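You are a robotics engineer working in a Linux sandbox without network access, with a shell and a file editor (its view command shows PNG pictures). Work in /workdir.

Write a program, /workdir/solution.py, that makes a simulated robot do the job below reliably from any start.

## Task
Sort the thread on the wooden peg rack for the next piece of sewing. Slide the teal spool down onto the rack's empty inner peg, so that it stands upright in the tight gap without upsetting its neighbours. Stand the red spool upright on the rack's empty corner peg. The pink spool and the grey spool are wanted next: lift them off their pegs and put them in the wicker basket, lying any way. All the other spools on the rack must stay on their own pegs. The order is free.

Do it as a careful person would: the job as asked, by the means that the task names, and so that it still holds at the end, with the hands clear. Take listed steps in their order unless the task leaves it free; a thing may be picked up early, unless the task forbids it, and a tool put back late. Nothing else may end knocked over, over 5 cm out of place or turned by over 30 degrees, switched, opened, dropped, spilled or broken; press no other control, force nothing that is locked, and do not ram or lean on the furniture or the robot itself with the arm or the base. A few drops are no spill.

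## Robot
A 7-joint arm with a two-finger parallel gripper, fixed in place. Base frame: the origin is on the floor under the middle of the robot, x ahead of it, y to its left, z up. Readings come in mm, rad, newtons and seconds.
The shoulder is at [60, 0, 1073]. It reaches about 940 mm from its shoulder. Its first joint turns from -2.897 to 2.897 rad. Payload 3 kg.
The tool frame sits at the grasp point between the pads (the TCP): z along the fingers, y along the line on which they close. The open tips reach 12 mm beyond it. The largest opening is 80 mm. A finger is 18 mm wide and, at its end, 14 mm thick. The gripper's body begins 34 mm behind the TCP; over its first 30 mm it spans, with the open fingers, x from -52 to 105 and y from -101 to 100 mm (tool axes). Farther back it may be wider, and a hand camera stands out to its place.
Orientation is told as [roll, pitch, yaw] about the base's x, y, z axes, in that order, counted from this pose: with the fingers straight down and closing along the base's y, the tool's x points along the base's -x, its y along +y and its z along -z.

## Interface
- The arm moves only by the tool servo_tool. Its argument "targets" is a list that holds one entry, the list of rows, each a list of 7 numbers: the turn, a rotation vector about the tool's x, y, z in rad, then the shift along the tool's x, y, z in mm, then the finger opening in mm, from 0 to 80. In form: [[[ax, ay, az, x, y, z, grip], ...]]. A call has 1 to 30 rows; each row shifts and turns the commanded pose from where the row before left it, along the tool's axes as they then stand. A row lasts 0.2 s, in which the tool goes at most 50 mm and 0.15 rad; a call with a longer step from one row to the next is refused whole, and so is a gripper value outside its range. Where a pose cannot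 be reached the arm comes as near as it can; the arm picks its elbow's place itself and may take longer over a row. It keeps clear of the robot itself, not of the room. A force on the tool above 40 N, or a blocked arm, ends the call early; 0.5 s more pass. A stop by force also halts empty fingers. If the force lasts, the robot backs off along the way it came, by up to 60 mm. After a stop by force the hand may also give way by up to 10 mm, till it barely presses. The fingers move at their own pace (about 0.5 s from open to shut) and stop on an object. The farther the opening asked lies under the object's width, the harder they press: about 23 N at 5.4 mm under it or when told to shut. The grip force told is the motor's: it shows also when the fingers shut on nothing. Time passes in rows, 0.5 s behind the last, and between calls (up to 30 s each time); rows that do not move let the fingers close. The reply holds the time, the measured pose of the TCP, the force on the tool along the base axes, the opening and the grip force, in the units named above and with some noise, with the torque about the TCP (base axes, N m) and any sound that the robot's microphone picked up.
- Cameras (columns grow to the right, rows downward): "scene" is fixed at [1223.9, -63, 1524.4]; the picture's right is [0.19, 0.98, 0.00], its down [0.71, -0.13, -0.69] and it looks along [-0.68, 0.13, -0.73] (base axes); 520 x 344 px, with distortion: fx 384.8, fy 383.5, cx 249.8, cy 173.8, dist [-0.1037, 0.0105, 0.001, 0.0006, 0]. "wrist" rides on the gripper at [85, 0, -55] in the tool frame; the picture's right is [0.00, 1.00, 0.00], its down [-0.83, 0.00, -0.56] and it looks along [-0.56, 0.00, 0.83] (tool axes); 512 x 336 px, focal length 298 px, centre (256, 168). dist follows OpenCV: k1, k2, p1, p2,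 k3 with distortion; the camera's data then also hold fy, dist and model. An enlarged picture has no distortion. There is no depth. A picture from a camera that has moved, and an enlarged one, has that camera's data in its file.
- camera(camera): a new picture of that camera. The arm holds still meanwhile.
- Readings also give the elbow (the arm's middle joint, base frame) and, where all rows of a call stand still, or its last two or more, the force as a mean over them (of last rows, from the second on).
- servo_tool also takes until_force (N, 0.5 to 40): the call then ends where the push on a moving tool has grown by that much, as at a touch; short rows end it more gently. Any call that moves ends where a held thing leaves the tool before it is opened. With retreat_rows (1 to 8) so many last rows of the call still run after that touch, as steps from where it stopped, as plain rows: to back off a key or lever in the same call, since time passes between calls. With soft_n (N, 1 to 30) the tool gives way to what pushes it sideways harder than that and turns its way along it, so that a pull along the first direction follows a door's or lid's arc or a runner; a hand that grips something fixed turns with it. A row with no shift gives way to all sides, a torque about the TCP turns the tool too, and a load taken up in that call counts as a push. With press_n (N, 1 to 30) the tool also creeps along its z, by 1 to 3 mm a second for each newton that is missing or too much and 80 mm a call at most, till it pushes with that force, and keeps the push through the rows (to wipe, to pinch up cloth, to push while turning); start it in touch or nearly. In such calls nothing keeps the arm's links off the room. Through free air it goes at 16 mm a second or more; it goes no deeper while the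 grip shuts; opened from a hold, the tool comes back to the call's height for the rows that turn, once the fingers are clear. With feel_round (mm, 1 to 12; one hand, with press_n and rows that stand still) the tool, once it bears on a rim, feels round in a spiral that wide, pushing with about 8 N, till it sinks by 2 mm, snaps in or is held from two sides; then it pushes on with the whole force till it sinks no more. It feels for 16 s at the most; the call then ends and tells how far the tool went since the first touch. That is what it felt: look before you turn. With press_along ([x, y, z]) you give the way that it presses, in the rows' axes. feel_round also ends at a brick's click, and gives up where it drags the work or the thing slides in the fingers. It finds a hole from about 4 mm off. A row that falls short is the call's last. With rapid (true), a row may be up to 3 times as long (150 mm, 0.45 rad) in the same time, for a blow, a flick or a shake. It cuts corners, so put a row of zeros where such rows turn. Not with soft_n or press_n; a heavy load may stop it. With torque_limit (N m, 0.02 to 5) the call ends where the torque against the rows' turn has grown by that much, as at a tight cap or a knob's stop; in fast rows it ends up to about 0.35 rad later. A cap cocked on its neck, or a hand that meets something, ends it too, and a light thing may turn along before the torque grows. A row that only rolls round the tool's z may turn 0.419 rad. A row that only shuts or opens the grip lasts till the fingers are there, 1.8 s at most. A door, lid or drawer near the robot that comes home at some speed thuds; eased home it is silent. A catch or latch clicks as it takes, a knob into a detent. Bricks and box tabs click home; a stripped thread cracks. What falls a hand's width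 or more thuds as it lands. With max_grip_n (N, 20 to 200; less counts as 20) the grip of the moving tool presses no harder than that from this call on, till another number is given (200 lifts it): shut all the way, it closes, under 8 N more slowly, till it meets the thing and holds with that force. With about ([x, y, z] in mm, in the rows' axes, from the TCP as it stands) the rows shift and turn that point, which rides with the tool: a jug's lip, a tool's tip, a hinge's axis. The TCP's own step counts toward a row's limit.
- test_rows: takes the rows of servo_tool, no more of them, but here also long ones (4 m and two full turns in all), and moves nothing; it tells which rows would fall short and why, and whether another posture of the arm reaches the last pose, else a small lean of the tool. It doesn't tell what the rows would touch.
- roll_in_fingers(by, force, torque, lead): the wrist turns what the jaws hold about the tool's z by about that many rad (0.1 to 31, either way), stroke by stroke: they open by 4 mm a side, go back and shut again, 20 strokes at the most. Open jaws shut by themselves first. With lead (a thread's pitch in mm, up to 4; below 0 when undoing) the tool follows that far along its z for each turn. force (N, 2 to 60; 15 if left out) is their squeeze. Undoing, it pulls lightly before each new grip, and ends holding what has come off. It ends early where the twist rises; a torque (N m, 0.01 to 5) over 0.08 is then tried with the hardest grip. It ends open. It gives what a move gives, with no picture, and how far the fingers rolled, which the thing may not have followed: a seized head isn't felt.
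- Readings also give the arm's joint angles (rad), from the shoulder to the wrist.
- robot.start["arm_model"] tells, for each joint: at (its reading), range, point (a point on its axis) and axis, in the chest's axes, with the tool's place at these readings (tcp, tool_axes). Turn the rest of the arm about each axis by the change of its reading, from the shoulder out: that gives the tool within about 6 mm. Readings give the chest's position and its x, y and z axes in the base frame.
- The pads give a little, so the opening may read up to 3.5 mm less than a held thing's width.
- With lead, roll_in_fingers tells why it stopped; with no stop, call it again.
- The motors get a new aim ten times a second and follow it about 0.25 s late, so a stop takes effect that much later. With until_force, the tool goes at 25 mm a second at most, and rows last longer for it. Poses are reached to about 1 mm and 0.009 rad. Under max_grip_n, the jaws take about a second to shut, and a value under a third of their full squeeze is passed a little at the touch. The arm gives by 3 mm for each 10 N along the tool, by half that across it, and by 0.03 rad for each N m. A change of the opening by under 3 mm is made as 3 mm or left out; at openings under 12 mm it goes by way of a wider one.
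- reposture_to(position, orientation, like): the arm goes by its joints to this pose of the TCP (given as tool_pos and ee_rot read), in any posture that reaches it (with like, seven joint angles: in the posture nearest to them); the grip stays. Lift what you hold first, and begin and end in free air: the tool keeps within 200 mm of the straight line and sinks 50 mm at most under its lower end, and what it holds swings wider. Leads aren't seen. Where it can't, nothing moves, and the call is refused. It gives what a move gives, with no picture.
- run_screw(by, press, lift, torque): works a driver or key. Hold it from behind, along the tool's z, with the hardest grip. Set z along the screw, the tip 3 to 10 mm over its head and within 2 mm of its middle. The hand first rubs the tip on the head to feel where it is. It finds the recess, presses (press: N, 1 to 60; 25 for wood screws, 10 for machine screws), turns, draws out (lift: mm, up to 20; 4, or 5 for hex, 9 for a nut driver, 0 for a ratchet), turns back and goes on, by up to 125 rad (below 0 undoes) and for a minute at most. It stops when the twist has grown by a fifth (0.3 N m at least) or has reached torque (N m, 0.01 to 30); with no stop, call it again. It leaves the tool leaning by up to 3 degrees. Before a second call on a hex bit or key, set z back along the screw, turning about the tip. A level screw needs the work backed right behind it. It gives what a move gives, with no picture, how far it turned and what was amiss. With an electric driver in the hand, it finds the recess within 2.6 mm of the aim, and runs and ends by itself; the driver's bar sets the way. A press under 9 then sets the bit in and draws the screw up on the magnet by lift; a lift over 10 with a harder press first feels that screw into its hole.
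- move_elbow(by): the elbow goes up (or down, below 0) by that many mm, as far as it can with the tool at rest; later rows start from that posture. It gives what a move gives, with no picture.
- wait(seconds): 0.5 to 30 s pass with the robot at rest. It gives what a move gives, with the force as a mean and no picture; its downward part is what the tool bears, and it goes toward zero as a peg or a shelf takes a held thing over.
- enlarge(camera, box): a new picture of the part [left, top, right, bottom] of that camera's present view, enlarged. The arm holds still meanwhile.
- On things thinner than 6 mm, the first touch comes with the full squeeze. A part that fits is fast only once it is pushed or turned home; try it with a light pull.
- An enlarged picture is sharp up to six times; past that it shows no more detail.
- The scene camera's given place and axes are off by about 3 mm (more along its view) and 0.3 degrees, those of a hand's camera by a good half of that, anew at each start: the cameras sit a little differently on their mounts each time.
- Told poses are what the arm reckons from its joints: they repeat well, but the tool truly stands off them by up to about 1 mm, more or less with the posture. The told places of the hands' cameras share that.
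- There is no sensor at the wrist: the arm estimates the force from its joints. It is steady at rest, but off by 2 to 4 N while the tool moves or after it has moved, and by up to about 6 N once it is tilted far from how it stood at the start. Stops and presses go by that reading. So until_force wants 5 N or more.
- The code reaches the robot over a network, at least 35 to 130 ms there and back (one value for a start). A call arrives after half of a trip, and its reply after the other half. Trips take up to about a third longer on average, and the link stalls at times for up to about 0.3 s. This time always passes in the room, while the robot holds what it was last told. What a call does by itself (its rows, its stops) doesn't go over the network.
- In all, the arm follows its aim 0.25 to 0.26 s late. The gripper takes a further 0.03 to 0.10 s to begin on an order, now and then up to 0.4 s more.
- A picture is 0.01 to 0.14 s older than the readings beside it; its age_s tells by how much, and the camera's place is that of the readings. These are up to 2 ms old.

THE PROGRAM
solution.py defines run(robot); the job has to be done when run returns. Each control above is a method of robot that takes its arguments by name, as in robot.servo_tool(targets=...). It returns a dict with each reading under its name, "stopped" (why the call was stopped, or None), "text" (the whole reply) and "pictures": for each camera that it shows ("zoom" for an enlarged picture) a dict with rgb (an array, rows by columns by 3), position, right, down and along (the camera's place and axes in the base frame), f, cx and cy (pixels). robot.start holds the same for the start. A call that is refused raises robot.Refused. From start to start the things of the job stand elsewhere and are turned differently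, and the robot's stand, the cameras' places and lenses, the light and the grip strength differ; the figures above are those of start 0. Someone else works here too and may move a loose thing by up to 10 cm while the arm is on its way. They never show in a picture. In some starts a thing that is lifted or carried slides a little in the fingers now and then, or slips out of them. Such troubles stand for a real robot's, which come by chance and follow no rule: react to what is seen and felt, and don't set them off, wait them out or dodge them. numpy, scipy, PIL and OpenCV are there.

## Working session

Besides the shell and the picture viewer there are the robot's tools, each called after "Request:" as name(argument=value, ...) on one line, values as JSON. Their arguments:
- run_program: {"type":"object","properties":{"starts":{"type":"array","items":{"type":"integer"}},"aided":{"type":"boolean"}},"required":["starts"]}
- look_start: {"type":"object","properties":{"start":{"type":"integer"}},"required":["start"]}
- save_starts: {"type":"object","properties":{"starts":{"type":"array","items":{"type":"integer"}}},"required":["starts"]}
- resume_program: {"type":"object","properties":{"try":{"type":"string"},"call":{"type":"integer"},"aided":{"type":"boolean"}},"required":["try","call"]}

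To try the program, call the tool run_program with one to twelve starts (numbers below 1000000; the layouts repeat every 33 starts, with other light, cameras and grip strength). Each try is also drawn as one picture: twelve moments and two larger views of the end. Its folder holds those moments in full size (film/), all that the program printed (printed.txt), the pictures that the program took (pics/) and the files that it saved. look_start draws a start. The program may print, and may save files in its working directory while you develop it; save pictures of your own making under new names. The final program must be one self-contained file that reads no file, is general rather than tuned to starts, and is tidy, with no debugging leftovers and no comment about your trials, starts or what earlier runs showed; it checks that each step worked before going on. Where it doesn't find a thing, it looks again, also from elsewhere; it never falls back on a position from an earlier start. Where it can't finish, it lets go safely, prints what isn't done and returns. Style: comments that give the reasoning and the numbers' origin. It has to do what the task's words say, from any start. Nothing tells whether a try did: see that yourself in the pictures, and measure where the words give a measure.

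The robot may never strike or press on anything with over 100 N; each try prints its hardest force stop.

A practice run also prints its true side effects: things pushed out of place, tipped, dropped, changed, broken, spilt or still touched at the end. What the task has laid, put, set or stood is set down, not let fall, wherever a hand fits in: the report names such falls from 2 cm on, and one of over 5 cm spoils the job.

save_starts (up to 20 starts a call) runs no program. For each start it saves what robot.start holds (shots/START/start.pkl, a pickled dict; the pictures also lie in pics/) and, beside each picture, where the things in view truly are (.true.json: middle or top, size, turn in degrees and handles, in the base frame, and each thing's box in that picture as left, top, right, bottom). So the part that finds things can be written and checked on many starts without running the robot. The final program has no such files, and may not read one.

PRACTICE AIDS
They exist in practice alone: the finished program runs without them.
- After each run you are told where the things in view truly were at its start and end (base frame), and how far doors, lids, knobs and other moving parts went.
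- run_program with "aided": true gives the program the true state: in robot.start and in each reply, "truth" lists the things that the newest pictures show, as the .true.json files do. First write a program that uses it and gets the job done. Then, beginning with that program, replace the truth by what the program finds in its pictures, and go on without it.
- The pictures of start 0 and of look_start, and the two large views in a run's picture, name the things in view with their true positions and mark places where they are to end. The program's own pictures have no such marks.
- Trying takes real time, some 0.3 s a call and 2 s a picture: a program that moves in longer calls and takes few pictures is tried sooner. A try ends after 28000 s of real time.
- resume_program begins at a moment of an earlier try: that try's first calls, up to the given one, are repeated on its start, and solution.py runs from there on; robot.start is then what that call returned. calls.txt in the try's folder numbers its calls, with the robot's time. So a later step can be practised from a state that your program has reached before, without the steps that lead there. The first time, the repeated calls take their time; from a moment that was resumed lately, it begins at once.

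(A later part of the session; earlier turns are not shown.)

View /workdir/dev/t.png

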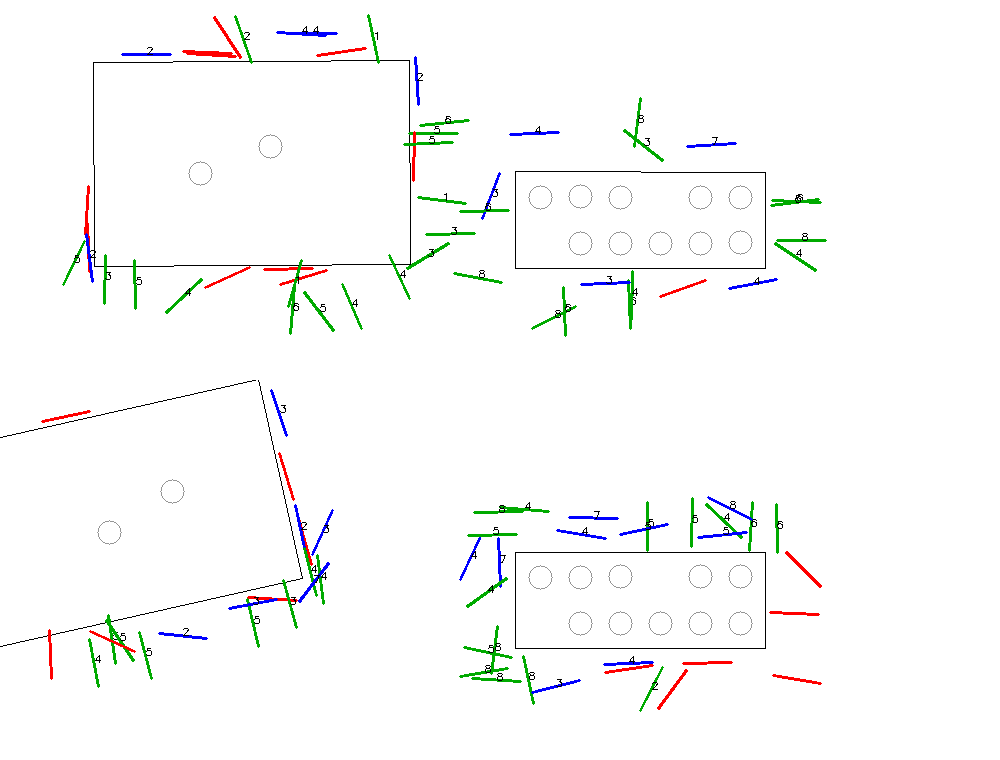

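```bash
cd /workdir && wc -l src/*.py && cat src/a_base.py src/b_vision.py
```

```text
  143 src/a_base.py
  337 src/b_vision.py
  145 src/c_fit.py
  194 src/d_arm.py
  116 src/e_world.py
  206 src/f_plan.py
  249 src/g_eyes.py
  164 src/h_job.py
 1554 total
"""Sorts the thread spools on the peg rack.

The teal spool goes onto the empty inner peg, the red one onto the empty corner peg, and the
pink and grey ones from their pegs into the basket. Each spool is handled in a loop of "find it,
plan, move it, look at the result", so a spool that is moved, slides or falls is simply found again.

Lengths are in mm and angles in rad; places are in the base frame unless told otherwise.
"""
import itertools
from collections import namedtuple

import cv2
import numpy as np
from scipy import ndimage
from scipy.optimize import least_squares
from scipy.spatial.transform import Rotation

# ------------------------------------------------------------------------------------------------
# Sizes of the things, as measured. Where they stand is found anew in every run.
# ------------------------------------------------------------------------------------------------
TABLE_Z = 750.0
SPOOL_R, SPOOL_H = 12.0, 48.0
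FACE_R, THREAD_R, BORE_R = 11.5, 11.55, 3.3     # the white discs at both ends are bevelled
# Where thread meets white in a picture, as (distance from the middle, radius): the near disc
# overhangs the thread, while at the far one the thread is seen to round off.
NEAR_SEAM, FAR_SEAM = (21.45, 12.0), (20.8, 10.9)
BOARD_HALF, BOARD_Z = np.array([125.0, 48.0]), TABLE_Z + 14
PEG_R, PEG_TOP = 2.5, BOARD_Z + 38
PEGS = np.array([(x, y) for y in (-23, 23) for x in range(-100, 101, 40)], float)   # rack's frame
CORNER_PEGS = (0, 5, 6, 11)
RACK_TOP = BOARD_Z + SPOOL_H
BASKET_HALF, BASKET_CORNER = np.array([158.0, 102.0]), 32.0     # the rim's outer outline
BASKET_FLOOR, BASKET_RIM = TABLE_Z + 8, TABLE_Z + 100
BASKET_WALL, BASKET_TAPER = 12.0, 0.12  # the rim's width; the wall comes in by 0.12 mm per mm down

# Thread colours in percent of the white of a spool's end. Only their direction in RGB is used,
# so "grey" stands for black and white thread too; brightness tells those three apart.
THREADS = {"teal": (12, 27, 33), "red": (42, 12, 14), "pink": (62, 35, 44), "grey": (40, 39, 39),
           "purple": (29, 17, 35), "orange": (66, 34, 15), "brown": (34, 23, 17),
           "blue": (14, 19, 34), "green": (17, 30, 16), "yellow": (69, 55, 13)}

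UP = np.array([0.0, 0.0, 1.0])

# A spool's axis points to its labelled end, which is the top.
Spool = namedtuple("Spool", "centre axis")


def standing(xy, support):
    return Spool(np.array([xy[0], xy[1], support + SPOOL_H / 2]), UP)


def is_on_end(spool):
    return abs(spool.axis[2]) > np.cos(np.radians(10))


def is_upright(spool):
    return is_on_end(spool) and spool.axis[2] > 0


def norm(v):
    return np.linalg.norm(v, axis=-1)


def unit(v):
    v = np.asarray(v, float)
    return v / np.maximum(norm(v), 1e-9)[..., None]


def across(axis):
    """Two unit vectors at right angles to an axis and to each other."""
    return np.linalg.svd(axis[None])[2][1:]


def wrap(angle):
    return (angle + np.pi) % (2 * np.pi) - np.pi


def flat(angle):
    """Level unit vectors that point along these azimuths."""
    return np.stack([np.cos(angle), np.sin(angle), np.zeros_like(angle)], -1)


def at_height(xy, z):
    xy = np.asarray(xy, float)[..., :2]
    return np.concatenate([xy, np.broadcast_to(z, xy.shape[:-1])[..., None]], -1)


def grid(xs, ys):
    return np.stack(np.meshgrid(xs, ys), -1).reshape(-1, 2).astype(float)


def turned(xy, angle):
    c, s = np.cos(angle), np.sin(angle)
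    return np.stack([c * xy[..., 0] - s * xy[..., 1], s * xy[..., 0] + c * xy[..., 1]], -1)


def to_base(frame, xy):
    """A frame is (x, y, yaw) on the table."""
    return frame[..., :2] + turned(np.asarray(xy, float), frame[..., 2])


def to_frame(frame, xy):
    return turned(np.asarray(xy, float)[..., :2] - frame[:2], -frame[2])


def beyond(a, b):
    """Signed distance from a right-angled edge, given how far a point is beyond its two faces."""
    return np.hypot(np.maximum(a, 0), np.maximum(b, 0)) + np.minimum(np.maximum(a, b), 0)


def outside_box(xy, half, corner=0.0):
    q = np.abs(xy) - half + corner
    return beyond(q[..., 0], q[..., 1]) - corner


def outside_spool(points, spool):
    d = points - spool.centre
    along = d @ spool.axis
    return beyond(norm(d - along[..., None] * spool.axis) - SPOOL_R, np.abs(along) - SPOOL_H / 2)


def spool_points(spool):
    """Points on a spool's sides and in the middle of its ends."""
    ring = SPOOL_R * flat(np.linspace(0, 2 * np.pi, 12, endpoint=False))[:, :2] @ across(spool.axis)
    spine = spool.centre + np.linspace(-SPOOL_H / 2, SPOOL_H / 2, 5)[:, None] * spool.axis
    return (spine[:, None] + np.vstack([ring, np.zeros(3)])).reshape(-1, 3)


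def maximise(score, start, spread, rounds=8, draws=300):
    """Cross-entropy search; score takes many guesses at once. Returns the best and its score."""
    rng = np.random.default_rng(0)
    best, mean, spread = np.array(start, float), np.array(start, float), np.array(spread, float)
    guesses = mean + spread * rng.standard_normal((draws, len(mean)))
    for _ in range(rounds):
        guesses[0] = best
        values = score(guesses)
        elite = guesses[np.argsort(-values)[:max(draws // 12, 10)]]
        best, mean = elite[0], elite.mean(0)
        covariance = 1.5 * np.cov(elite.T) + np.diag((0.01 * spread) ** 2)
        guesses = rng.multivariate_normal(mean, covariance, draws)
    return best, values.max()


# ------------------------------------------------------------------------------------------------
# Pictures
# ------------------------------------------------------------------------------------------------
class View:
    """A picture with its camera. The correction is a shift and a turn in the camera's own axes."""

    def __init__(self, picture, correction=np.zeros(6)):
        self.rgb = np.asarray(picture["rgb"], np.float32)
        self.light = (self.rgb.min(axis=2) + self.rgb.mean(axis=2)) / 2    # high only for white
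        self.size = np.array(self.rgb.shape[1::-1])
        self.hidden = np.zeros(self.light.shape, bool)
        self.f = np.array([picture["f"], picture.get("fy", picture["f"])], float)
        self.c = np.array([picture["cx"], picture["cy"]], float) - 0.5     # to pixel indices
        self.dist = None if picture.get("dist") is None else np.array(picture["dist"], float)
        u, _, vt = np.linalg.svd(np.array([picture[k] for k in ("right", "down", "along")]).T)
        self.told = np.array(picture["position"], float), u @ vt
        self.correct(correction)

    def correct(self, correction):
        position, axes = self.told
        self.position = position + axes @ correction[:3]
        self.axes = axes @ Rotation.from_rotvec(correction[3:6]).as_matrix()

    def project(self, points):
        q = (points - self.position) @ self.axes
        x, y = (q[..., i] / np.maximum(q[..., 2], 1e-3) for i in (0, 1))
        if self.dist is not None:
            k1, k2, p1, p2, k3 = self.dist
            r2 = np.minimum(x * x + y * y, 1.5)     # the lens model folds back far outside the view
            gain = 1 + r2 * (k1 + r2 * (k2 + r2 * k3))
            x, y = (x * gain + 2 * p1 * x * y + p2 * (r2 + 2 * x * x),
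                    y * gain + p1 * (r2 + 2 * y * y) + 2 * p2 * x * y)
        return np.clip(np.stack([x, y], -1) * self.f + self.c, -9999, 9999)

    def on_plane(self, pixels, z):
        """Where the rays through these pixels meet a level plane."""
        n = (np.reshape(pixels, (-1, 2)) - self.c) / self.f
        if self.dist is not None and len(n):
            n = cv2.undistortPoints(n[:, None], np.eye(3), self.dist)[:, 0]
        rays = np.c_[n, np.ones(len(n))] @ self.axes.T
        reach = (z - self.position[2]) / np.minimum(rays[:, 2:], -0.05)
        xy = (self.position + rays * reach)[:, :2]
        return xy[0] if np.shape(pixels) == (2,) else xy

    def sample(self, points, image):
        """The image's values at these points; NaN outside the picture."""
        uv = self.project(points).astype(np.float32)
        shape = uv.shape[:-1]
        uv = uv.reshape(-1, shape[-1], 2)
        values = cv2.remap(image, uv[..., 0], uv[..., 1], cv2.INTER_LINEAR,
                           borderMode=cv2.BORDER_CONSTANT, borderValue=(np.nan,) * 4)
        return values.reshape(shape + image.shape[2:])

    def covered(self, things):
        """The part of the picture that is covered by convex things, each given by points."""
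        mask = np.zeros(self.light.shape, np.uint8)
        for points in things:
            if np.all((points - self.position) @ self.axes[:, 2] > 0):
                cv2.fillConvexPoly(mask, cv2.convexHull(self.project(points).astype(np.int32)), 1)
        return cv2.dilate(mask, np.ones((5, 5))) > 0

    def masked(self, image):
        image = np.array(image, np.float32)
        image[self.hidden] = np.nan
        return image

    def sees(self, points):
        return np.isfinite(self.sample(np.atleast_2d(points), self.masked(self.light)))

    def pixel_size(self, point):
        return norm(point - self.position) / self.f[0]

    def log_colour(self, blur):
        return np.log(cv2.GaussianBlur(self.rgb, (0, 0), blur) + 4)     # + 4 tames noise in the dark

    def plan_grid(self, z, step):
        """Points on a level plane that cover the picture, as far as the arm could reach."""
        pixels = grid(*(np.linspace(0, n - 1, 5) for n in self.size))
        xy = np.clip(self.on_plane(pixels, z), -1050, 1050)
        axes = (np.arange(low, high + step, step) for low, high in zip(xy.min(0), xy.max(0)))
        return at_height(np.stack(np.meshgrid(*axes), -1), z)


def peaks(score, least, spacing, most):
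    """Indices of the highest local maxima of a map."""
    found = (score == cv2.dilate(score, np.ones((spacing, spacing)))) & (score > least)
    return sorted(zip(*np.nonzero(found)), key=lambda index: -score[index])[:most]


# ------------------------------------------------------------------------------------------------
# Standing spools: a white disc with a dark bore
# ------------------------------------------------------------------------------------------------
End = namedtuple("End", "pixel white")      # the bore's middle, and the colour of the disc


def end_candidates(view, z):
    """Places on a level plane that look like a white ring, darker inside and around."""
    step = 1.5
    places = view.plan_grid(z, step)
    plan = view.sample(places, view.light)
    radius = np.hypot(*np.mgrid[-12:13, -12:13]) * step

    def ring(inner, outer):
        kernel = np.clip(np.minimum(outer - radius, radius - inner) / step + 0.5, 0, 1)
        return cv2.filter2D(np.nan_to_num(plan), -1, kernel / kernel.sum())

    bore, face, around = ring(-step, 2.5), ring(5.5, 10), ring(13.5, 16.5)
    score = np.minimum(face - bore, 1.5 * (face - around)) / (face + 20) * np.isfinite(plan)
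    found = peaks(score, 0.1, 9, 60)
    return np.array([places[index][:2] for index in found]).reshape(-1, 2)


def steepest(slopes, offsets):
    """Where each row of slopes is highest, to a fraction of a step; NaN if that is out of view."""
    rows = np.arange(len(slopes))
    index = np.clip(np.nan_to_num(slopes, nan=np.inf).argmax(1), 1, len(offsets) - 2)
    a, b, c = (slopes[rows, index + k] for k in (-1, 0, 1))
    fraction = np.clip(0.5 * (a - c) / np.minimum(a - 2 * b + c, -1e-6), -1, 1)
    return offsets[index] + fraction * (offsets[1] - offsets[0])


def fit_circle(points, noise):
    """The middle of a circle through the points, and the share of them that lie on it."""
    circle, weights = np.r_[points.mean(0), BORE_R], np.ones(len(points))
    for _ in range(8):
        slope = np.c_[unit(points - circle[:2]), np.ones(len(points))] * weights[:, None]
        miss = norm(points - circle[:2]) - circle[2]
        circle += np.linalg.lstsq(slope, miss * weights, rcond=None)[0]
        miss = norm(points - circle[:2]) - circle[2]
        weights = 1 / (1 + (miss / noise) ** 2)
    return circle[:2], np.mean(np.abs(miss) < 2 * noise)


def measure_end(view, xy, z):
    """Measures the spool end near xy by the edge of its bore. None if it is not one."""
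    spokes = flat(np.linspace(0, 2 * np.pi, 48, endpoint=False))[:, :2]
    radii = np.arange(0, 9.5, 0.1)
    near_bore, on_face = (radii > 1.2) & (radii < 5.8), radii > 5.5
    pixel_size = view.pixel_size(at_height(xy, z))
    light, centre = view.masked(view.light), xy
    for _ in range(3):
        points = at_height(centre + spokes[:, None] * radii[:, None], z)
        profiles = view.sample(points, light)
        slopes = ndimage.gaussian_filter1d(profiles, max(6 * pixel_size, 1.5), axis=1, order=1)
        edge = centre + spokes * steepest(slopes[:, near_bore], radii[near_bore])[:, None]
        if np.isnan(edge).any():
            return None
        centre, roundness = fit_circle(edge, max(0.15, 0.3 * pixel_size))
        if norm(centre - xy) > 4:
            return None
    face = np.nanmedian(profiles[:, on_face], axis=1)
    dark_bore = profiles[:, radii < 2].mean() < 0.72 * np.median(face)
    even_face = np.percentile(face, 15) > 0.55 * np.median(face)     # a shadow may cross it
    if not (roundness > 0.7 and dark_bore and even_face):
        return None
    white = np.nanmedian(view.sample(points[:, on_face], view.rgb), axis=(0, 1))
    return End(view.project(at_height(centre, z)), white)


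def find_ends(view, z):
    """All spool ends that show at about this height."""
    ends = []
    for xy in end_candidates(view, z):
        end = measure_end(view, xy, z)
        if end and all(norm(end.pixel - other.pixel) > 3 for other in ends):
            ends.append(end)
    return ends


def thread_samples(view, spool, others):
    """Colours on the part of a standing spool's thread that shows in a picture."""
    top = spool.centre + UP * SPOOL_H / 2
    sight = view.position - top
    # The upper part of the thread is the least shaded by neighbours.
    angles, depths = grid(np.arctan2(sight[1], sight[0]) + np.linspace(-0.7, 0.7, 7), range(9, 23, 2)).T
    points = top + THREAD_R * flat(angles) - UP * depths[:, None]
    # From straight above the thread is only a glossy sliver.
    clear = view.sees(points) & (norm(sight[:2]) > 0.25 * sight[2])
    rays = points[:, None] + unit(view.position - points)[:, None] * np.arange(4, 70, 4)[:, None]
    for other in others:
        if other is not spool:
            clear &= outside_spool(rays, other).min(1) > 1.5
    return view.sample(points, view.rgb)[clear]


def name_spools(colours):
    """Which of these thread colours, by peg, are the pink and the grey one."""
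    def gap(peg, name):
        return norm(unit(colours[peg]) - unit(THREADS[name]))

    def all_like(name):
        return [peg for peg in colours if min(THREADS, key=lambda other: gap(peg, other)) == name]

    # Black, grey and white thread are all neutral. Black is under half as bright as grey, and grey
    # is the darker one of the other two.
    light = [peg for peg in all_like("grey") if colours[peg].mean() > 0.6 * np.mean(THREADS["grey"])]
    pegs = {"pink": min(all_like("pink"), key=lambda peg: gap(peg, "pink"), default=None),
            "grey": min(light, key=lambda peg: colours[peg].mean(), default=None)}
    return {peg: name for name, peg in pegs.items() if peg is not None}


# ------------------------------------------------------------------------------------------------
# The rack: a lattice of spool ends
# ------------------------------------------------------------------------------------------------
def match_pegs(rack, tops, tolerance):
    """Pairs (index of a top, index of its peg)."""
    gaps = norm(tops[:, None] - to_base(rack, PEGS))
    return [(i, int(row.argmin())) for i, row in enumerate(gaps) if row.min() < tolerance]


def align_rack(rack, tops, pairs):
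    """The rack's frame fitted to the paired tops; the old yaw counts as much as a 20 mm lever."""
    seen, pegs = tops[[i for i, _ in pairs]], PEGS[[peg for _, peg in pairs]]
    a, b = turned(pegs - pegs.mean(0), rack[2]), seen - seen.mean(0)
    yaw = rack[2] + np.arctan2(np.sum(a[:, 0] * b[:, 1] - a[:, 1] * b[:, 0]), np.sum(a * b) + 400)
    return np.r_[seen.mean(0) - turned(pegs.mean(0), yaw), yaw]


def find_rack(tops, tolerance, pegs=slice(None)):
    """The frame of the lattice with most tops on these pegs, its y away from the robot. Or None."""
    best, best_score = None, 0
    for i, j in zip(*np.nonzero(np.abs(norm(tops[:, None] - tops) - 80) < tolerance)):
        yaw = np.arctan2(*(tops[j] - tops[i])[::-1])       # two tops, two pegs apart in one row
        if flat(yaw + np.pi / 2)[:2] @ tops[i] < 0:
            continue
        racks = np.c_[tops[i] - turned(PEGS, yaw), np.full(len(PEGS), yaw)]
        gaps = norm(to_base(racks[:, None], PEGS[pegs])[:, :, None] - tops).min(2)
        scores = np.clip(1 - (gaps / (1.5 * tolerance)) ** 2, 0, None).sum(1)
        if scores.max() > best_score:
            best, best_score = racks[scores.argmax()], scores.max()
    if best_score < 5:      # fewer spools could be a chance pattern
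        return None
    return align_rack(best, tops, match_pegs(best, tops, 1.5 * tolerance))


def refit_rack(view, rack, pegs):
    """The rack's frame from the bores on these pegs, if it has moved by 3 mm at most. Else None.

    The height of the tops is fitted too, so that an error in the camera's height does no harm.
    """
    ends = {peg: measure_end(view, to_base(rack, PEGS[peg]), RACK_TOP) for peg in pegs}
    pegs = [peg for peg in pegs if ends[peg]]
    if len(pegs) < 3:
        return None
    pixels = np.array([ends[peg].pixel for peg in pegs])

    def misses(x):
        errors = view.on_plane(pixels, RACK_TOP + x[3]) - to_base(x[:3], PEGS[pegs])
        return np.r_[errors.ravel() / 0.2, wrap(x[2] - rack[2]) / 0.02, x[3] / 1.5]

    return least_squares(misses, np.r_[rack, 0], x_scale="jac", loss="soft_l1").x[:3]


def calibrate(rack, sightings):
    """The wrist camera's mounting error and the rack's frame, from the lattice seen from all round.

    A sighting is a view and its ends by peg. Each view may also be off by itself, since
    the arm's told pose is off by up to a millimetre, depending on its posture.
    """
    def misses(x):
        errors = [x[:3] / 2.5, x[3:6] / 0.004, x[9:] / 0.5]       # the stated tolerances
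        for (view, ends), shift in zip(sightings, x[9:].reshape(-1, 3)):
            view.correct(x[:6])
            seen = view.on_plane([end.pixel for end in ends.values()], RACK_TOP + shift[2]) + shift[:2]
            errors.append((seen - to_base(x[6:9], PEGS[list(ends)])).ravel() / 0.2)
        return np.concatenate(errors)

    start = np.r_[np.zeros(6), rack, np.zeros(3 * len(sightings))]
    x = least_squares(misses, start, x_scale="jac", loss="soft_l1", f_scale=2.0).x
    misses(x)       # leaves the views corrected
    return x[:6], x[6:9]


# ------------------------------------------------------------------------------------------------
# The basket: warm in colour against the blue table, and rough against the brown floor
# ------------------------------------------------------------------------------------------------
def warmth(view, blur):
    colour = view.log_colour(blur)
    return colour[..., 0] - colour[..., 2]


def spot_basket(view):
    """The basket's rough frame, searched for all over a picture. None if it is not in it."""
    step = 6.0
    places = view.plan_grid(BASKET_RIM - 25, step)     # a side view shows the walls as well as the rim
    fine, coarse = (view.log_colour(blur)[..., 0] for blur in (0.7, 2.5))
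    roughness = cv2.GaussianBlur(np.minimum(np.abs(fine - coarse), 0.12), (0, 0), 2.5)
    warm = warmth(view, 2.0)
    warm -= np.percentile(warm, 5)      # the table is the coolest large thing, whatever the cast
    wicker = np.clip((warm - 0.3) / 0.25, 0, 1) * np.clip((roughness - 0.015) / 0.025, 0, 1)
    plan = np.nan_to_num(view.sample(places, view.masked(wicker)), nan=0.25)
    offsets = np.stack(np.meshgrid(*[np.arange(-38, 39) * step] * 2), -1)
    best, best_score = None, 0.35
    for yaw in np.radians(np.arange(0, 180, 6)):
        out = outside_box(turned(offsets, -yaw), BASKET_HALF, BASKET_CORNER)
        inside, around = out < 0, (out > 10) & (out < 40)
        score = cv2.filter2D(plan, -1, inside / inside.sum() - 0.7 * around / around.sum(),
                             borderType=cv2.BORDER_CONSTANT)
        index = np.unravel_index(score.argmax(), score.shape)
        if score[index] > best_score:
            best, best_score = np.r_[places[index][:2], yaw], score[index]
    return best


def rim_outline():
    """Points along the straight parts of the rim's outer edge, and their outward normals."""
    points, normals = [], []
    for axis in (0, 1):
        extent = BASKET_HALF[1 - axis] - BASKET_CORNER
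        for sign in (-1, 1):
            for along in np.arange(-extent, extent + 1, 7):
                points.append(np.roll([sign * BASKET_HALF[axis], along], axis))
                normals.append(np.roll([sign, 0.0], axis))
    return np.array(points), np.array(normals)


def fit_basket(view, basket):
    """Fits the rim's outline in a picture from above. None unless it shows well on three sides."""
    points, normals = rim_outline()
    z = BASKET_RIM - BASKET_WALL / 2
    for reach, spread in ((16, (20, 20, 0.12)), (8, (6, 6, 0.04)), (3, (2, 2, 0.01))):
        blur = max(0.4 * reach / view.pixel_size(at_height(basket, z)), 0.8)
        image = view.masked(warmth(view, blur))

        def contrast(frames):
            inner, outer = (view.sample(at_height(to_base(frames[:, None], points + k * normals), z),
                                        image) for k in (-reach, reach))
            return np.clip(inner - outer, -0.1, 0.4)

        # Points out of view count as a weak edge, so the fit neither seeks nor shuns them.
        basket, _ = maximise(lambda frames: np.nan_to_num(contrast(frames), nan=0.12).mean(1),
                             basket, spread, rounds=6)
    sharp = np.nan_to_num(contrast(basket[None])[0]) > 0.1
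    sides = sum(np.sum(sharp[(normals == n).all(1)]) >= 7 for n in np.unique(normals, axis=0))
    return basket if sides >= 3 else None
```

```bash
cd /workdir && cat src/c_fit.py src/d_arm.py src/e_world.py
```

```text
# ------------------------------------------------------------------------------------------------
# A spool in any pose, held or fallen: fitted by its outline
# ------------------------------------------------------------------------------------------------
def unlikeness(view, name, white):
    """How far each pixel is from this thread's colour; shade and gloss account for up to about 1."""
    gap = view.log_colour(0.8) - np.log(white * THREADS[name] / 100 + 4)
    brightness = gap.mean(2)
    leeway = 0.14 + 0.3 * np.std(np.log(THREADS[name]))     # gloss pales a strong colour most
    return np.hypot(norm(gap - brightness[..., None]) / leeway, (brightness / 1.2) ** 2).astype(np.float32)


class Outline:
    """Scores spool poses in a picture, from 0 to 1, by the contrast `reach` mm across their edges."""

    def __init__(self, view, unlike, place, reach, others):
        blur = max(0.6 * reach / view.pixel_size(place), 0.7)
        colour = view.log_colour(blur)
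        brightness = colour.mean(2, keepdims=True)
        # A change of hue tells of an edge better than one of brightness, which shadows make too.
        self.colour = brightness + 4 * (colour - brightness)
        self.light = np.log(cv2.GaussianBlur(view.light, (0, 0), blur) + 4)
        self.like = cv2.GaussianBlur(np.exp(-0.5 * unlike ** 4), (0, 0), blur)
        nearer = [spool_points(other) for other in others
                  if norm(other.centre - view.position) < norm(place - view.position)]
        hidden = view.hidden | view.covered(nearer)
        self.colour[hidden] = self.light[hidden] = self.like[hidden] = np.nan
        self.view, self.reach = view, reach

    def __call__(self, centres, axes):
        centres, axes = centres[:, None], axes[:, None]
        sight = self.view.position - centres
        side = unit(np.cross(axes, sight))
        front = np.cross(side, axes)
        near = np.sign(np.sum(sight * axes, -1))        # which end faces the camera

        def sample(image, along, angle, radius):
            spokes = front * np.cos(angle)[..., None] + side * np.sin(angle)[..., None]
            points = centres + axes * np.asarray(along)[..., None] + spokes * radius
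            return self.view.sample(points, image)

        def edge(outer, inner):
            """Change across an edge less the change along it, so that a mere texture scores nothing."""
            outer, inner = sample(self.colour, *outer), sample(self.colour, *inner)
            along = np.nan_to_num(norm(np.gradient(inner, axis=1)))
            return np.tanh(2 * norm(outer - inner)) - 0.7 * np.tanh(2 * along)

        def step_up(outer, inner):
            return np.tanh(3 * (sample(self.light, *outer) - sample(self.light, *inner)))

        def average(terms):
            """What is hidden counts half, so that a fit neither seeks nor shuns it much."""
            return np.nansum(terms, 1) / np.sum(np.where(np.isnan(terms), 0.5, 1), 1)

        reach, end = self.reach, SPOOL_H / 2
        length, arc = np.linspace(-18, 18, 9), np.linspace(-1.1, 1.1, 7)
        ring = np.linspace(0, 2 * np.pi, 8, endpoint=False)
        tangent = np.arccos(THREAD_R / np.maximum(np.sum(sight * front, -1), THREAD_R))
        terms = [edge((length, angle, THREAD_R + reach), (length, angle, THREAD_R - reach))
                 for angle in (-tangent, tangent)]
        for sign, (seam, radius) in ((near, NEAR_SEAM), (-near, FAR_SEAM)):
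            terms.append(step_up((sign * (seam + reach), arc, radius), (sign * (seam - reach), arc, radius)))
        back = np.pi + arc * 1.2
        terms.append(edge((near * (end + reach), back, FACE_R + reach), (near * end, back, FACE_R - reach)))
        terms.append(step_up((near * end, ring, BORE_R + reach), (near * end, ring, max(BORE_R - reach, 0))))
        thread = sample(self.like, np.repeat(length[::2], 3), np.tile(arc[1::2], 5), THREAD_R)
        # Seen end on, the sides shrink to nothing and any round blot would do.
        aside = np.minimum(np.sum(unit(sight) * front, -1)[:, 0] / 0.4, 1)
        return average(np.concatenate(terms, 1)) * (0.25 + 0.75 * average(thread)) * aside


# (reach, spread of the centre, spread of the axis), from a rough guess down to a close picture
WIDE, ROUGH, CLOSE, FINE = (3.0, 10.0, 0.3), (2.2, 5.0, 0.15), (1.2, 2.5, 0.07), (0.5, 0.8, 0.02)


def fit_spool(views, name, white, others, spool, stages, penalty=lambda centres, axes: 0):
    """Refines a spool's pose in stages. Returns it and the score of its outline."""
    maps = [unlikeness(view, name, white) for view in views]
    for reach, shift, tilt in stages:
        outlines = [Outline(*pair, spool.centre, reach, others) for pair in zip(views, maps)]

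        def poses(x):
            return spool.centre + x[..., :3], unit(spool.axis + x[..., 3:] @ across(spool.axis))

        def score(x):
            strayed = np.maximum(norm(x[:, :3]) / shift - 4, 0)
            return (np.mean([outline(*poses(x)) for outline in outlines], 0)
                    - penalty(*poses(x)) - 0.1 * strayed)

        best, quality = maximise(score, np.zeros(5), [shift] * 3 + [tilt] * 2, rounds=10)
        spool = Spool(*poses(best))
    return spool, quality


def spot_spools(view, name, white, others, place, within):
    """What may be the named spool near a place, in any pose: (score, spool), the best first."""
    def is_wanted(point):
        # A known spool lies on the same line of sight, whatever depth was guessed for it.
        ray = point + np.c_[np.arange(-24, 25, 4)] * unit(point - view.position)
        return norm((point - place)[:2]) < within and all(
            norm(ray - other.centre).min() > SPOOL_R for other in others)

    guesses = [standing(view.on_plane(end.pixel, top), top - SPOOL_H)
               for end in find_ends(view, RACK_TOP - 7) for top in (TABLE_Z + SPOOL_H, RACK_TOP)]
    # Blobs of the thread's colour are tried standing, lying and leaning, from low down on the
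    # table to high up on other spools.
    unlike = unlikeness(view, name, white)
    like = ~(view.hidden | view.covered(map(spool_points, others))) / (1 + (unlike / 0.6) ** 2)
    size = 6 / view.pixel_size(place)
    blobs = cv2.GaussianBlur(like, (0, 0), size) - 0.9 * cv2.GaussianBlur(like, (0, 0), 2.5 * size)
    seeds = [pixel[::-1] for pixel in peaks(blobs, 0.06, int(3 * size) + 1, 60)
             if norm(view.on_plane(pixel[::-1], place[2]) - place[:2]) < within]
    azimuths = np.radians(np.arange(0, 360, 15))
    axes = np.vstack([UP, flat(azimuths[:12]), unit(flat(azimuths[::3]) + UP)])
    jitter = grid(range(-12, 13, 3), range(-12, 13, 3))
    for pixel in seeds[:12]:
        centres = np.vstack([at_height(view.on_plane(pixel, z) + jitter, z)
                             for z in TABLE_Z + np.array([12, 26, 60])])
        centres, tried = np.repeat(centres, len(axes), 0), np.tile(axes, (len(centres), 1))
        scores = Outline(view, unlike, centres[0], ROUGH[0], others)(centres, tried)
        if scores.max() > 0.2:
            guesses.append(Spool(centres[scores.argmax()], tried[scores.argmax()]))
    found = []
    fits = [fit_spool([view], name, white, others, guess, (ROUGH, CLOSE))
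            for guess in guesses if is_wanted(guess.centre)]
    for spool, score in sorted(fits, key=lambda fit: -fit[1]):
        if is_wanted(spool.centre):
            found.append((score, spool))
            others = [*others, spool]
    return found


def print_on_end(view, spool, sign):
    """How dark the finest marks on one end are, as a share of its white. None if it does not show."""
    face = spool.centre + sign * spool.axis * SPOOL_H / 2
    if unit(view.position - face) @ spool.axis * sign < 0.35:
        return None
    offsets = np.stack(np.meshgrid(*[np.arange(-11, 11, 0.15)] * 2), -1)
    plan = view.sample(face + offsets @ across(spool.axis), view.masked(view.light))
    ring = (norm(offsets) > 5.5) & (norm(offsets) < 9.5)
    if np.isnan(plan[ring]).any():
        return None
    # Closing fills in strokes of print, but leaves the edges of shadows as they are.
    plan = cv2.GaussianBlur(np.nan_to_num(plan), (0, 0), 1.0)
    filled = cv2.morphologyEx(plan, cv2.MORPH_CLOSE, np.ones((11, 11)))
    return np.percentile(1 - plan[ring] / np.maximum(filled[ring], 1), 97)
# ------------------------------------------------------------------------------------------------
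# The hand and its moves
#
# A pose is (x, y, z, heading, lean). The heading is the azimuth of the hand's camera side; a
# positive lean lifts that side. The fingers always close along a level line.
# ------------------------------------------------------------------------------------------------
SHOULDER = np.array([60.0, 0.0, 1073.0])
CAMERA, CAMERA_SIGHT = np.array([85.0, 0.0, -55.0]), np.array([-0.56, 0.0, 0.83])   # tool's frame
DOWNWARD = np.diag([-1.0, 1.0, -1.0])       # the tool's axes at a reading of zero
TIP = 12.0                                  # the fingertips, beyond the TCP
TOUCH_N = 6.0                               # just over the error of the force estimate
TRAVEL_Z = 940.0                            # an empty hand at any lean clears the basket's rim


class Setback(Exception):
    """A step did not go as planned. The hand has to clear off and look again."""


def make_pose(position, heading, lean=0.0):
    """Poses from their parts, which may be arrays."""
    parts = np.broadcast_arrays(*np.moveaxis(np.asarray(position, float), -1, 0), heading, lean)
    return np.stack(parts, -1)


def raised(pose, by):
    return pose + np.array([0, 0, by, 0, 0])


def tool_axes(poses):
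    out, lean = flat(poses[..., 3]), poses[..., 4:]
    x, z = out * np.cos(lean) + UP * np.sin(lean), out * np.sin(lean) - UP * np.cos(lean)
    return np.stack([x, np.cross(z, x), z], -1)


def carried(poses, points):
    """Points of the tool's frame, in the base frame at each of these poses."""
    return poses[..., None, :3] + points @ tool_axes(poses).swapaxes(-1, -2)


def wrist_roll(poses):
    """The heading as seen from the shoulder, unwound to where the last joint has its range."""
    bearing = np.arctan2(poses[..., 1] - SHOULDER[1], poses[..., 0] - SHOULDER[0])
    return (poses[..., 3] - bearing - np.radians(45)) % (2 * np.pi) + np.radians(45)


def wrist_place(poses):
    """The arm's wrist lies 207 mm behind the TCP and 88 mm off the tool's axis, toward the shoulder."""
    z, out = tool_axes(poses)[..., 2], poses[..., :3] - SHOULDER
    return poses[..., :3] - 207 * z - 88 * unit(out - z * np.sum(out * z, -1, keepdims=True))


def ease(poses):
    """How well the arm reaches these poses, in mm to spare; a degree of roll counts as 1 mm."""
    stretch = norm(wrist_place(poses) - SHOULDER)
    roll = 145 - np.abs(np.degrees(wrist_roll(poses)) - 225)
    return np.minimum(np.minimum(700 - stretch, stretch - 260), roll)


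def between(start, goal, step):
    """Poses along a straight move, at most `step` mm and 0.12 rad apart, the start left out."""
    goal = goal.copy()
    swing = np.arctan2(*(goal[:2] - SHOULDER[:2])[::-1]) - np.arctan2(*(start[:2] - SHOULDER[:2])[::-1])
    goal[3] = start[3] + wrap(swing) + wrist_roll(goal) - wrist_roll(start)
    count = int(max(norm(goal[:3] - start[:3]) / step, norm(goal[3:] - start[3:]) / 0.12)) + 1
    return np.linspace(start, goal, count + 1)[1:]


def box_points(x, y, z, step):
    """Points on the faces of a box."""
    sides = [np.linspace(low, high, int((high - low) / step) + 2) for low, high in (x, y, z)]
    points = np.stack(np.meshgrid(*sides), -1).reshape(-1, 3)
    return points[((points == points.min(0)) | (points == points.max(0))).any(1)]


def finger_points(opening, side):
    """A finger is 18 mm wide and 14 mm thick at the pad, and thickens to 26 mm at the hand's body."""
    points = box_points((-9, 9), (0, 1), (-34, TIP), 7)
    thickness = np.interp(points[:, 2], (-34, -6), (26, 14))
    points[:, 1] = side * (opening / 2 + points[:, 1] * thickness)
    return points


# The housing, the box at its back, the camera with its bracket, and the arm's last link with its knob.
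HAND_BODY = np.vstack([box_points((-25, 25), (-102, 102), (-100, -34), 14),
                       box_points((-53, -25), (-18, 18), (-90, -36), 14),
                       box_points((73, 95), (-15, 15), (-70, -46), 14),
                       box_points((25, 109), (-15, 15), (-100, -67), 14),
                       box_points((-50, 50), (-50, 50), (-200, -100), 30),
                       box_points((50, 95), (-30, 30), (-160, -100), 30)])
# The arm turns its wrist as it likes, so the wrist's housing is taken as the underside of a ball.
WRIST_BODY = 105 * unit(at_height(grid(range(-4, 5), range(-4, 5)), -2))


def arm_points(poses, opening):
    """Points on the fingers, the hand and the wrist, at each of these poses."""
    hand = np.vstack([HAND_BODY, finger_points(opening, -1), finger_points(opening, 1)])
    return np.concatenate([carried(poses, hand), wrist_place(poses)[..., None, :] + WRIST_BODY], -2)


class Arm:
    """Turns poses into rows, and keeps the latest readings."""

    def __init__(self, robot):
        self.robot = robot
        self.read(robot.start)
        self.aim = self.position, self.axes     # the commanded pose, from which rows count
        self.opening = min(self.width, 80.0)

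    def read(self, reply):
        self.position = np.array(reply["tool_pos"], float)
        self.axes = Rotation.from_euler("xyz", reply["ee_rot"]).as_matrix() @ DOWNWARD
        self.width = reply["grip_width"]

    @property
    def pose(self):
        x, y, z = self.axes.T
        return make_pose(self.position, np.arctan2(y[0], -y[1]), np.arctan2(x[2], -z[2]))

    def grips(self, width):
        """Whether it is shut on something this wide. The pads give by up to 3.5 mm."""
        return self.opening == 0 and width - 4.5 < self.width < width + 2

    def rows(self, places):
        rows, (position, axes) = [], self.aim
        for next_position, next_axes in places:
            turn = Rotation.from_matrix(axes.T @ next_axes).as_rotvec()
            rows.append([*turn.tolist(), *((next_position - position) @ axes).tolist(),
                         float(self.opening)])
            position, axes = next_position, next_axes
        return rows

    def send(self, places, **options):
        """Moves through these (position, axes). Tells whether the arm got there unhindered."""
        for first in range(0, len(places), 30):
            batch = places[first:first + 30]
            reply = self.robot.servo_tool(targets=[self.rows(batch)], **options)
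            self.read(reply)
            position, axes = batch[-1]
            twist = Rotation.from_matrix(axes.T @ self.axes).magnitude()
            if reply["stopped"] or norm(position - self.position) > 6 or twist > 0.04:
                self.aim = self.position, self.axes     # rows now count from where it stopped
                return False
            # Half of each small miss is put down to the aim, so that none builds up.
            self.aim = (position + self.position) / 2, axes
        return True

    def follow(self, poses, **options):
        return self.send([(pose[:3], tool_axes(pose)) for pose in poses], **options)

    def move(self, pose, step=30):
        if not self.follow(between(self.pose, pose, step)):
            raise Setback("the arm did not get where it was sent")

    def shift(self, offset, step, **options):
        """Moves by an offset, without turning."""
        position, axes = self.aim
        count = int(norm(offset) / step) + 1
        return self.send([(position + offset * (k + 1) / count, axes) for k in range(count)], **options)

    def feel_down(self, distance):
        """Goes down slowly. Tells whether it touched something before the end."""
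        return not self.shift(-UP * distance, 4, until_force=TOUCH_N)

    def jaws(self, opening):
        self.opening = float(opening)
        self.send([self.aim])

    def route(self, pose):
        """Waypoints to a pose: up, across and down, or straight there if it is close by."""
        here = self.pose
        if norm(pose[:2] - here[:2]) < 15 and norm(wrap(pose[3:] - here[3:])) < 0.1:
            return [pose]
        return [raised(end, max(TRAVEL_Z - end[2], 0)) for end in (here, pose)] + [pose]

    def travel(self, pose):
        start, poses = self.pose, []
        for waypoint in self.route(pose):
            if np.abs(waypoint - start).max() > 0.01:
                poses.extend(between(start, waypoint, 35))
                start = waypoint
        if not self.follow(poses):
            raise Setback("the arm did not get where it was sent")

    def first_reachable(self, options, waypoints):
        """The first option whose waypoints the robot says it can go through, or None."""
        for option in options:
            start, poses = self.pose, []
            for waypoint in waypoints(option):
                poses.extend(between(start, waypoint, 50)[::-6][::-1])   # long rows are allowed here
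                start = waypoint
            rows = self.rows([(pose[:3], tool_axes(pose)) for pose in poses])
            if "would fall short" not in self.robot.test_rows(targets=[rows])["text"]:
                return option.copy()
        return None
# ------------------------------------------------------------------------------------------------
# What stands on the table, and where the hand fits in between
# ------------------------------------------------------------------------------------------------
CELL, MAP_HALF = 5.0, 1050.0        # the map of bare table covers all that the arm reaches
CLUTTER_TOP = TABLE_Z + 40          # taken for all small things of unknown kind; the pedal has 35


class World:
    """The rack, the basket, the spools, and where the table has been seen to be bare."""

    def __init__(self):
        self.rack = self.basket = None
        self.spools = {}            # by name if to be sorted, else by peg or as ("basket", number)
        self.table_colour = None    # in log RGB
        axis = np.arange(-MAP_HALF, MAP_HALF + 1, CELL)
        self.cells = np.stack(np.meshgrid(axis, axis, indexing="ij"), -1)
        self.bare = np.zeros(self.cells.shape[:2], bool)

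    def peg(self, index):
        return to_base(self.rack, PEGS[index])

    def peg_under(self, spool):
        """The index of the peg on which a spool is seated, or None."""
        seats = at_height(to_base(self.rack, PEGS), BOARD_Z + SPOOL_H / 2)
        gaps = norm(seats - spool.centre)
        return int(gaps.argmin()) if gaps.min() < 3 and is_on_end(spool) else None

    def move_rack(self, rack):
        self.move_along([key for key, s in self.spools.items() if self.peg_under(s) is not None],
                        self.rack, rack)
        self.rack = rack

    def move_basket(self, basket):
        if self.basket is not None:
            basket[2] = self.basket[2] + wrap(2 * (basket[2] - self.basket[2])) / 2     # it is symmetric
            self.move_along([key for key, s in self.spools.items() if self.outside_basket(s.centre) < 0],
                            self.basket, basket)
        self.basket = basket

    def move_along(self, keys, old, new):
        for key in keys:
            centre, axis = self.spools[key]
            self.spools[key] = Spool(at_height(to_base(new, to_frame(old, centre)), centre[2]), axis)

    def outside_basket(self, xy):
        return outside_box(to_frame(self.basket, xy), BASKET_HALF, BASKET_CORNER)

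    def support(self, xy):
        if outside_box(to_frame(self.rack, xy), BOARD_HALF) < 0:
            return BOARD_Z
        return BASKET_FLOOR if self.outside_basket(xy) < 0 else TABLE_Z

    def free_pegs(self, name):
        """The pegs that bear no spool, or only the named one."""
        return set(range(len(PEGS))) - {self.peg_under(spool) for spool in self.others(name)}

    def staying_pegs(self):
        """The pegs of the spools that are not to be moved."""
        return [key for key in self.spools if isinstance(key, int)]

    def others(self, name):
        return [spool for key, spool in self.spools.items() if key != name]

    def note_bare(self, view):
        """Whatever stands on the table hides it there from every side, so one glimpse is enough."""
        gap = view.log_colour(1.0) - self.table_colour
        brightness = gap.mean(2)
        like_table = (norm(gap - brightness[..., None]) < 0.085) & (np.abs(brightness + 0.1) < 0.6)
        cells = at_height(self.cells, TABLE_Z)
        near = norm(cells - view.position) < 650        # from farther off, small things blur away
        self.bare |= near & (view.sample(cells, view.masked(like_table)) > 0.8)

    def clutter(self, name):
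        """A function giving the distance to all that is neither bare table nor a known thing."""
        known = np.min([gap for gap, _ in self.prisms(self.cells, None)], axis=0) < 15
        free = self.bare | known
        if name in self.spools:     # it may have hidden the table around it in every picture
            free |= norm(self.cells - self.spools[name].centre[:2]) < SPOOL_H
        free = ~ndimage.binary_opening(~free, np.ones((2, 2)))      # specks are noise
        distances = CELL * (ndimage.distance_transform_edt(free) - ndimage.distance_transform_edt(~free))
        return lambda xy: ndimage.map_coordinates(
            distances, np.moveaxis(xy[..., :2] + MAP_HALF, -1, 0) / CELL, order=1, mode="nearest")

    def prisms(self, points, name):
        """All known things but one spool, as (level distance of the points, height of the top).

        The hand comes and goes straight from above, so what is under a top does not matter.
        """
        xy = points[..., :2]
        yield outside_box(to_frame(self.rack, xy), BOARD_HALF), BOARD_Z
        for index in self.free_pegs(name):
            yield norm(xy - self.peg(index)) - PEG_R, PEG_TOP
        for spool in self.others(name):
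            half = spool.axis[:2] * SPOOL_H / 2
            offset = xy - spool.centre[:2]
            along = np.clip(offset @ half / max(half @ half, 1e-6), -1, 1)
            yield norm(offset - along[..., None] * half) - SPOOL_R, spool_points(spool)[:, 2].max()
        outside = self.outside_basket(xy)
        yield outside, BASKET_FLOOR
        for drop in (0, 50):        # the sloping wall as two steps
            half = (BASKET_WALL + BASKET_TAPER * (drop + 50)) / 2
            yield np.abs(outside + half) - half, BASKET_RIM - drop

    def clearance(self, points, name):
        """The least distance of each set of points from the table and all known things but one."""
        z = points[..., 2]
        gaps = z - TABLE_Z
        for gap, top in self.prisms(points, name):
            gaps = np.minimum(gaps, beyond(gap, z - top))
        return gaps.min(-1)

    def exposure(self, xy, name, clutter):
        """Grows near other things and the table's edge, where a falling spool would do harm."""
        gaps = [gap for gap, top in self.prisms(xy, name) if top > BASKET_FLOOR]
        near = np.exp(-np.maximum(gaps, 0) / 25).sum(0)
        return near + 4 * np.exp(-np.maximum(clutter(xy), 0) / 35)
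```

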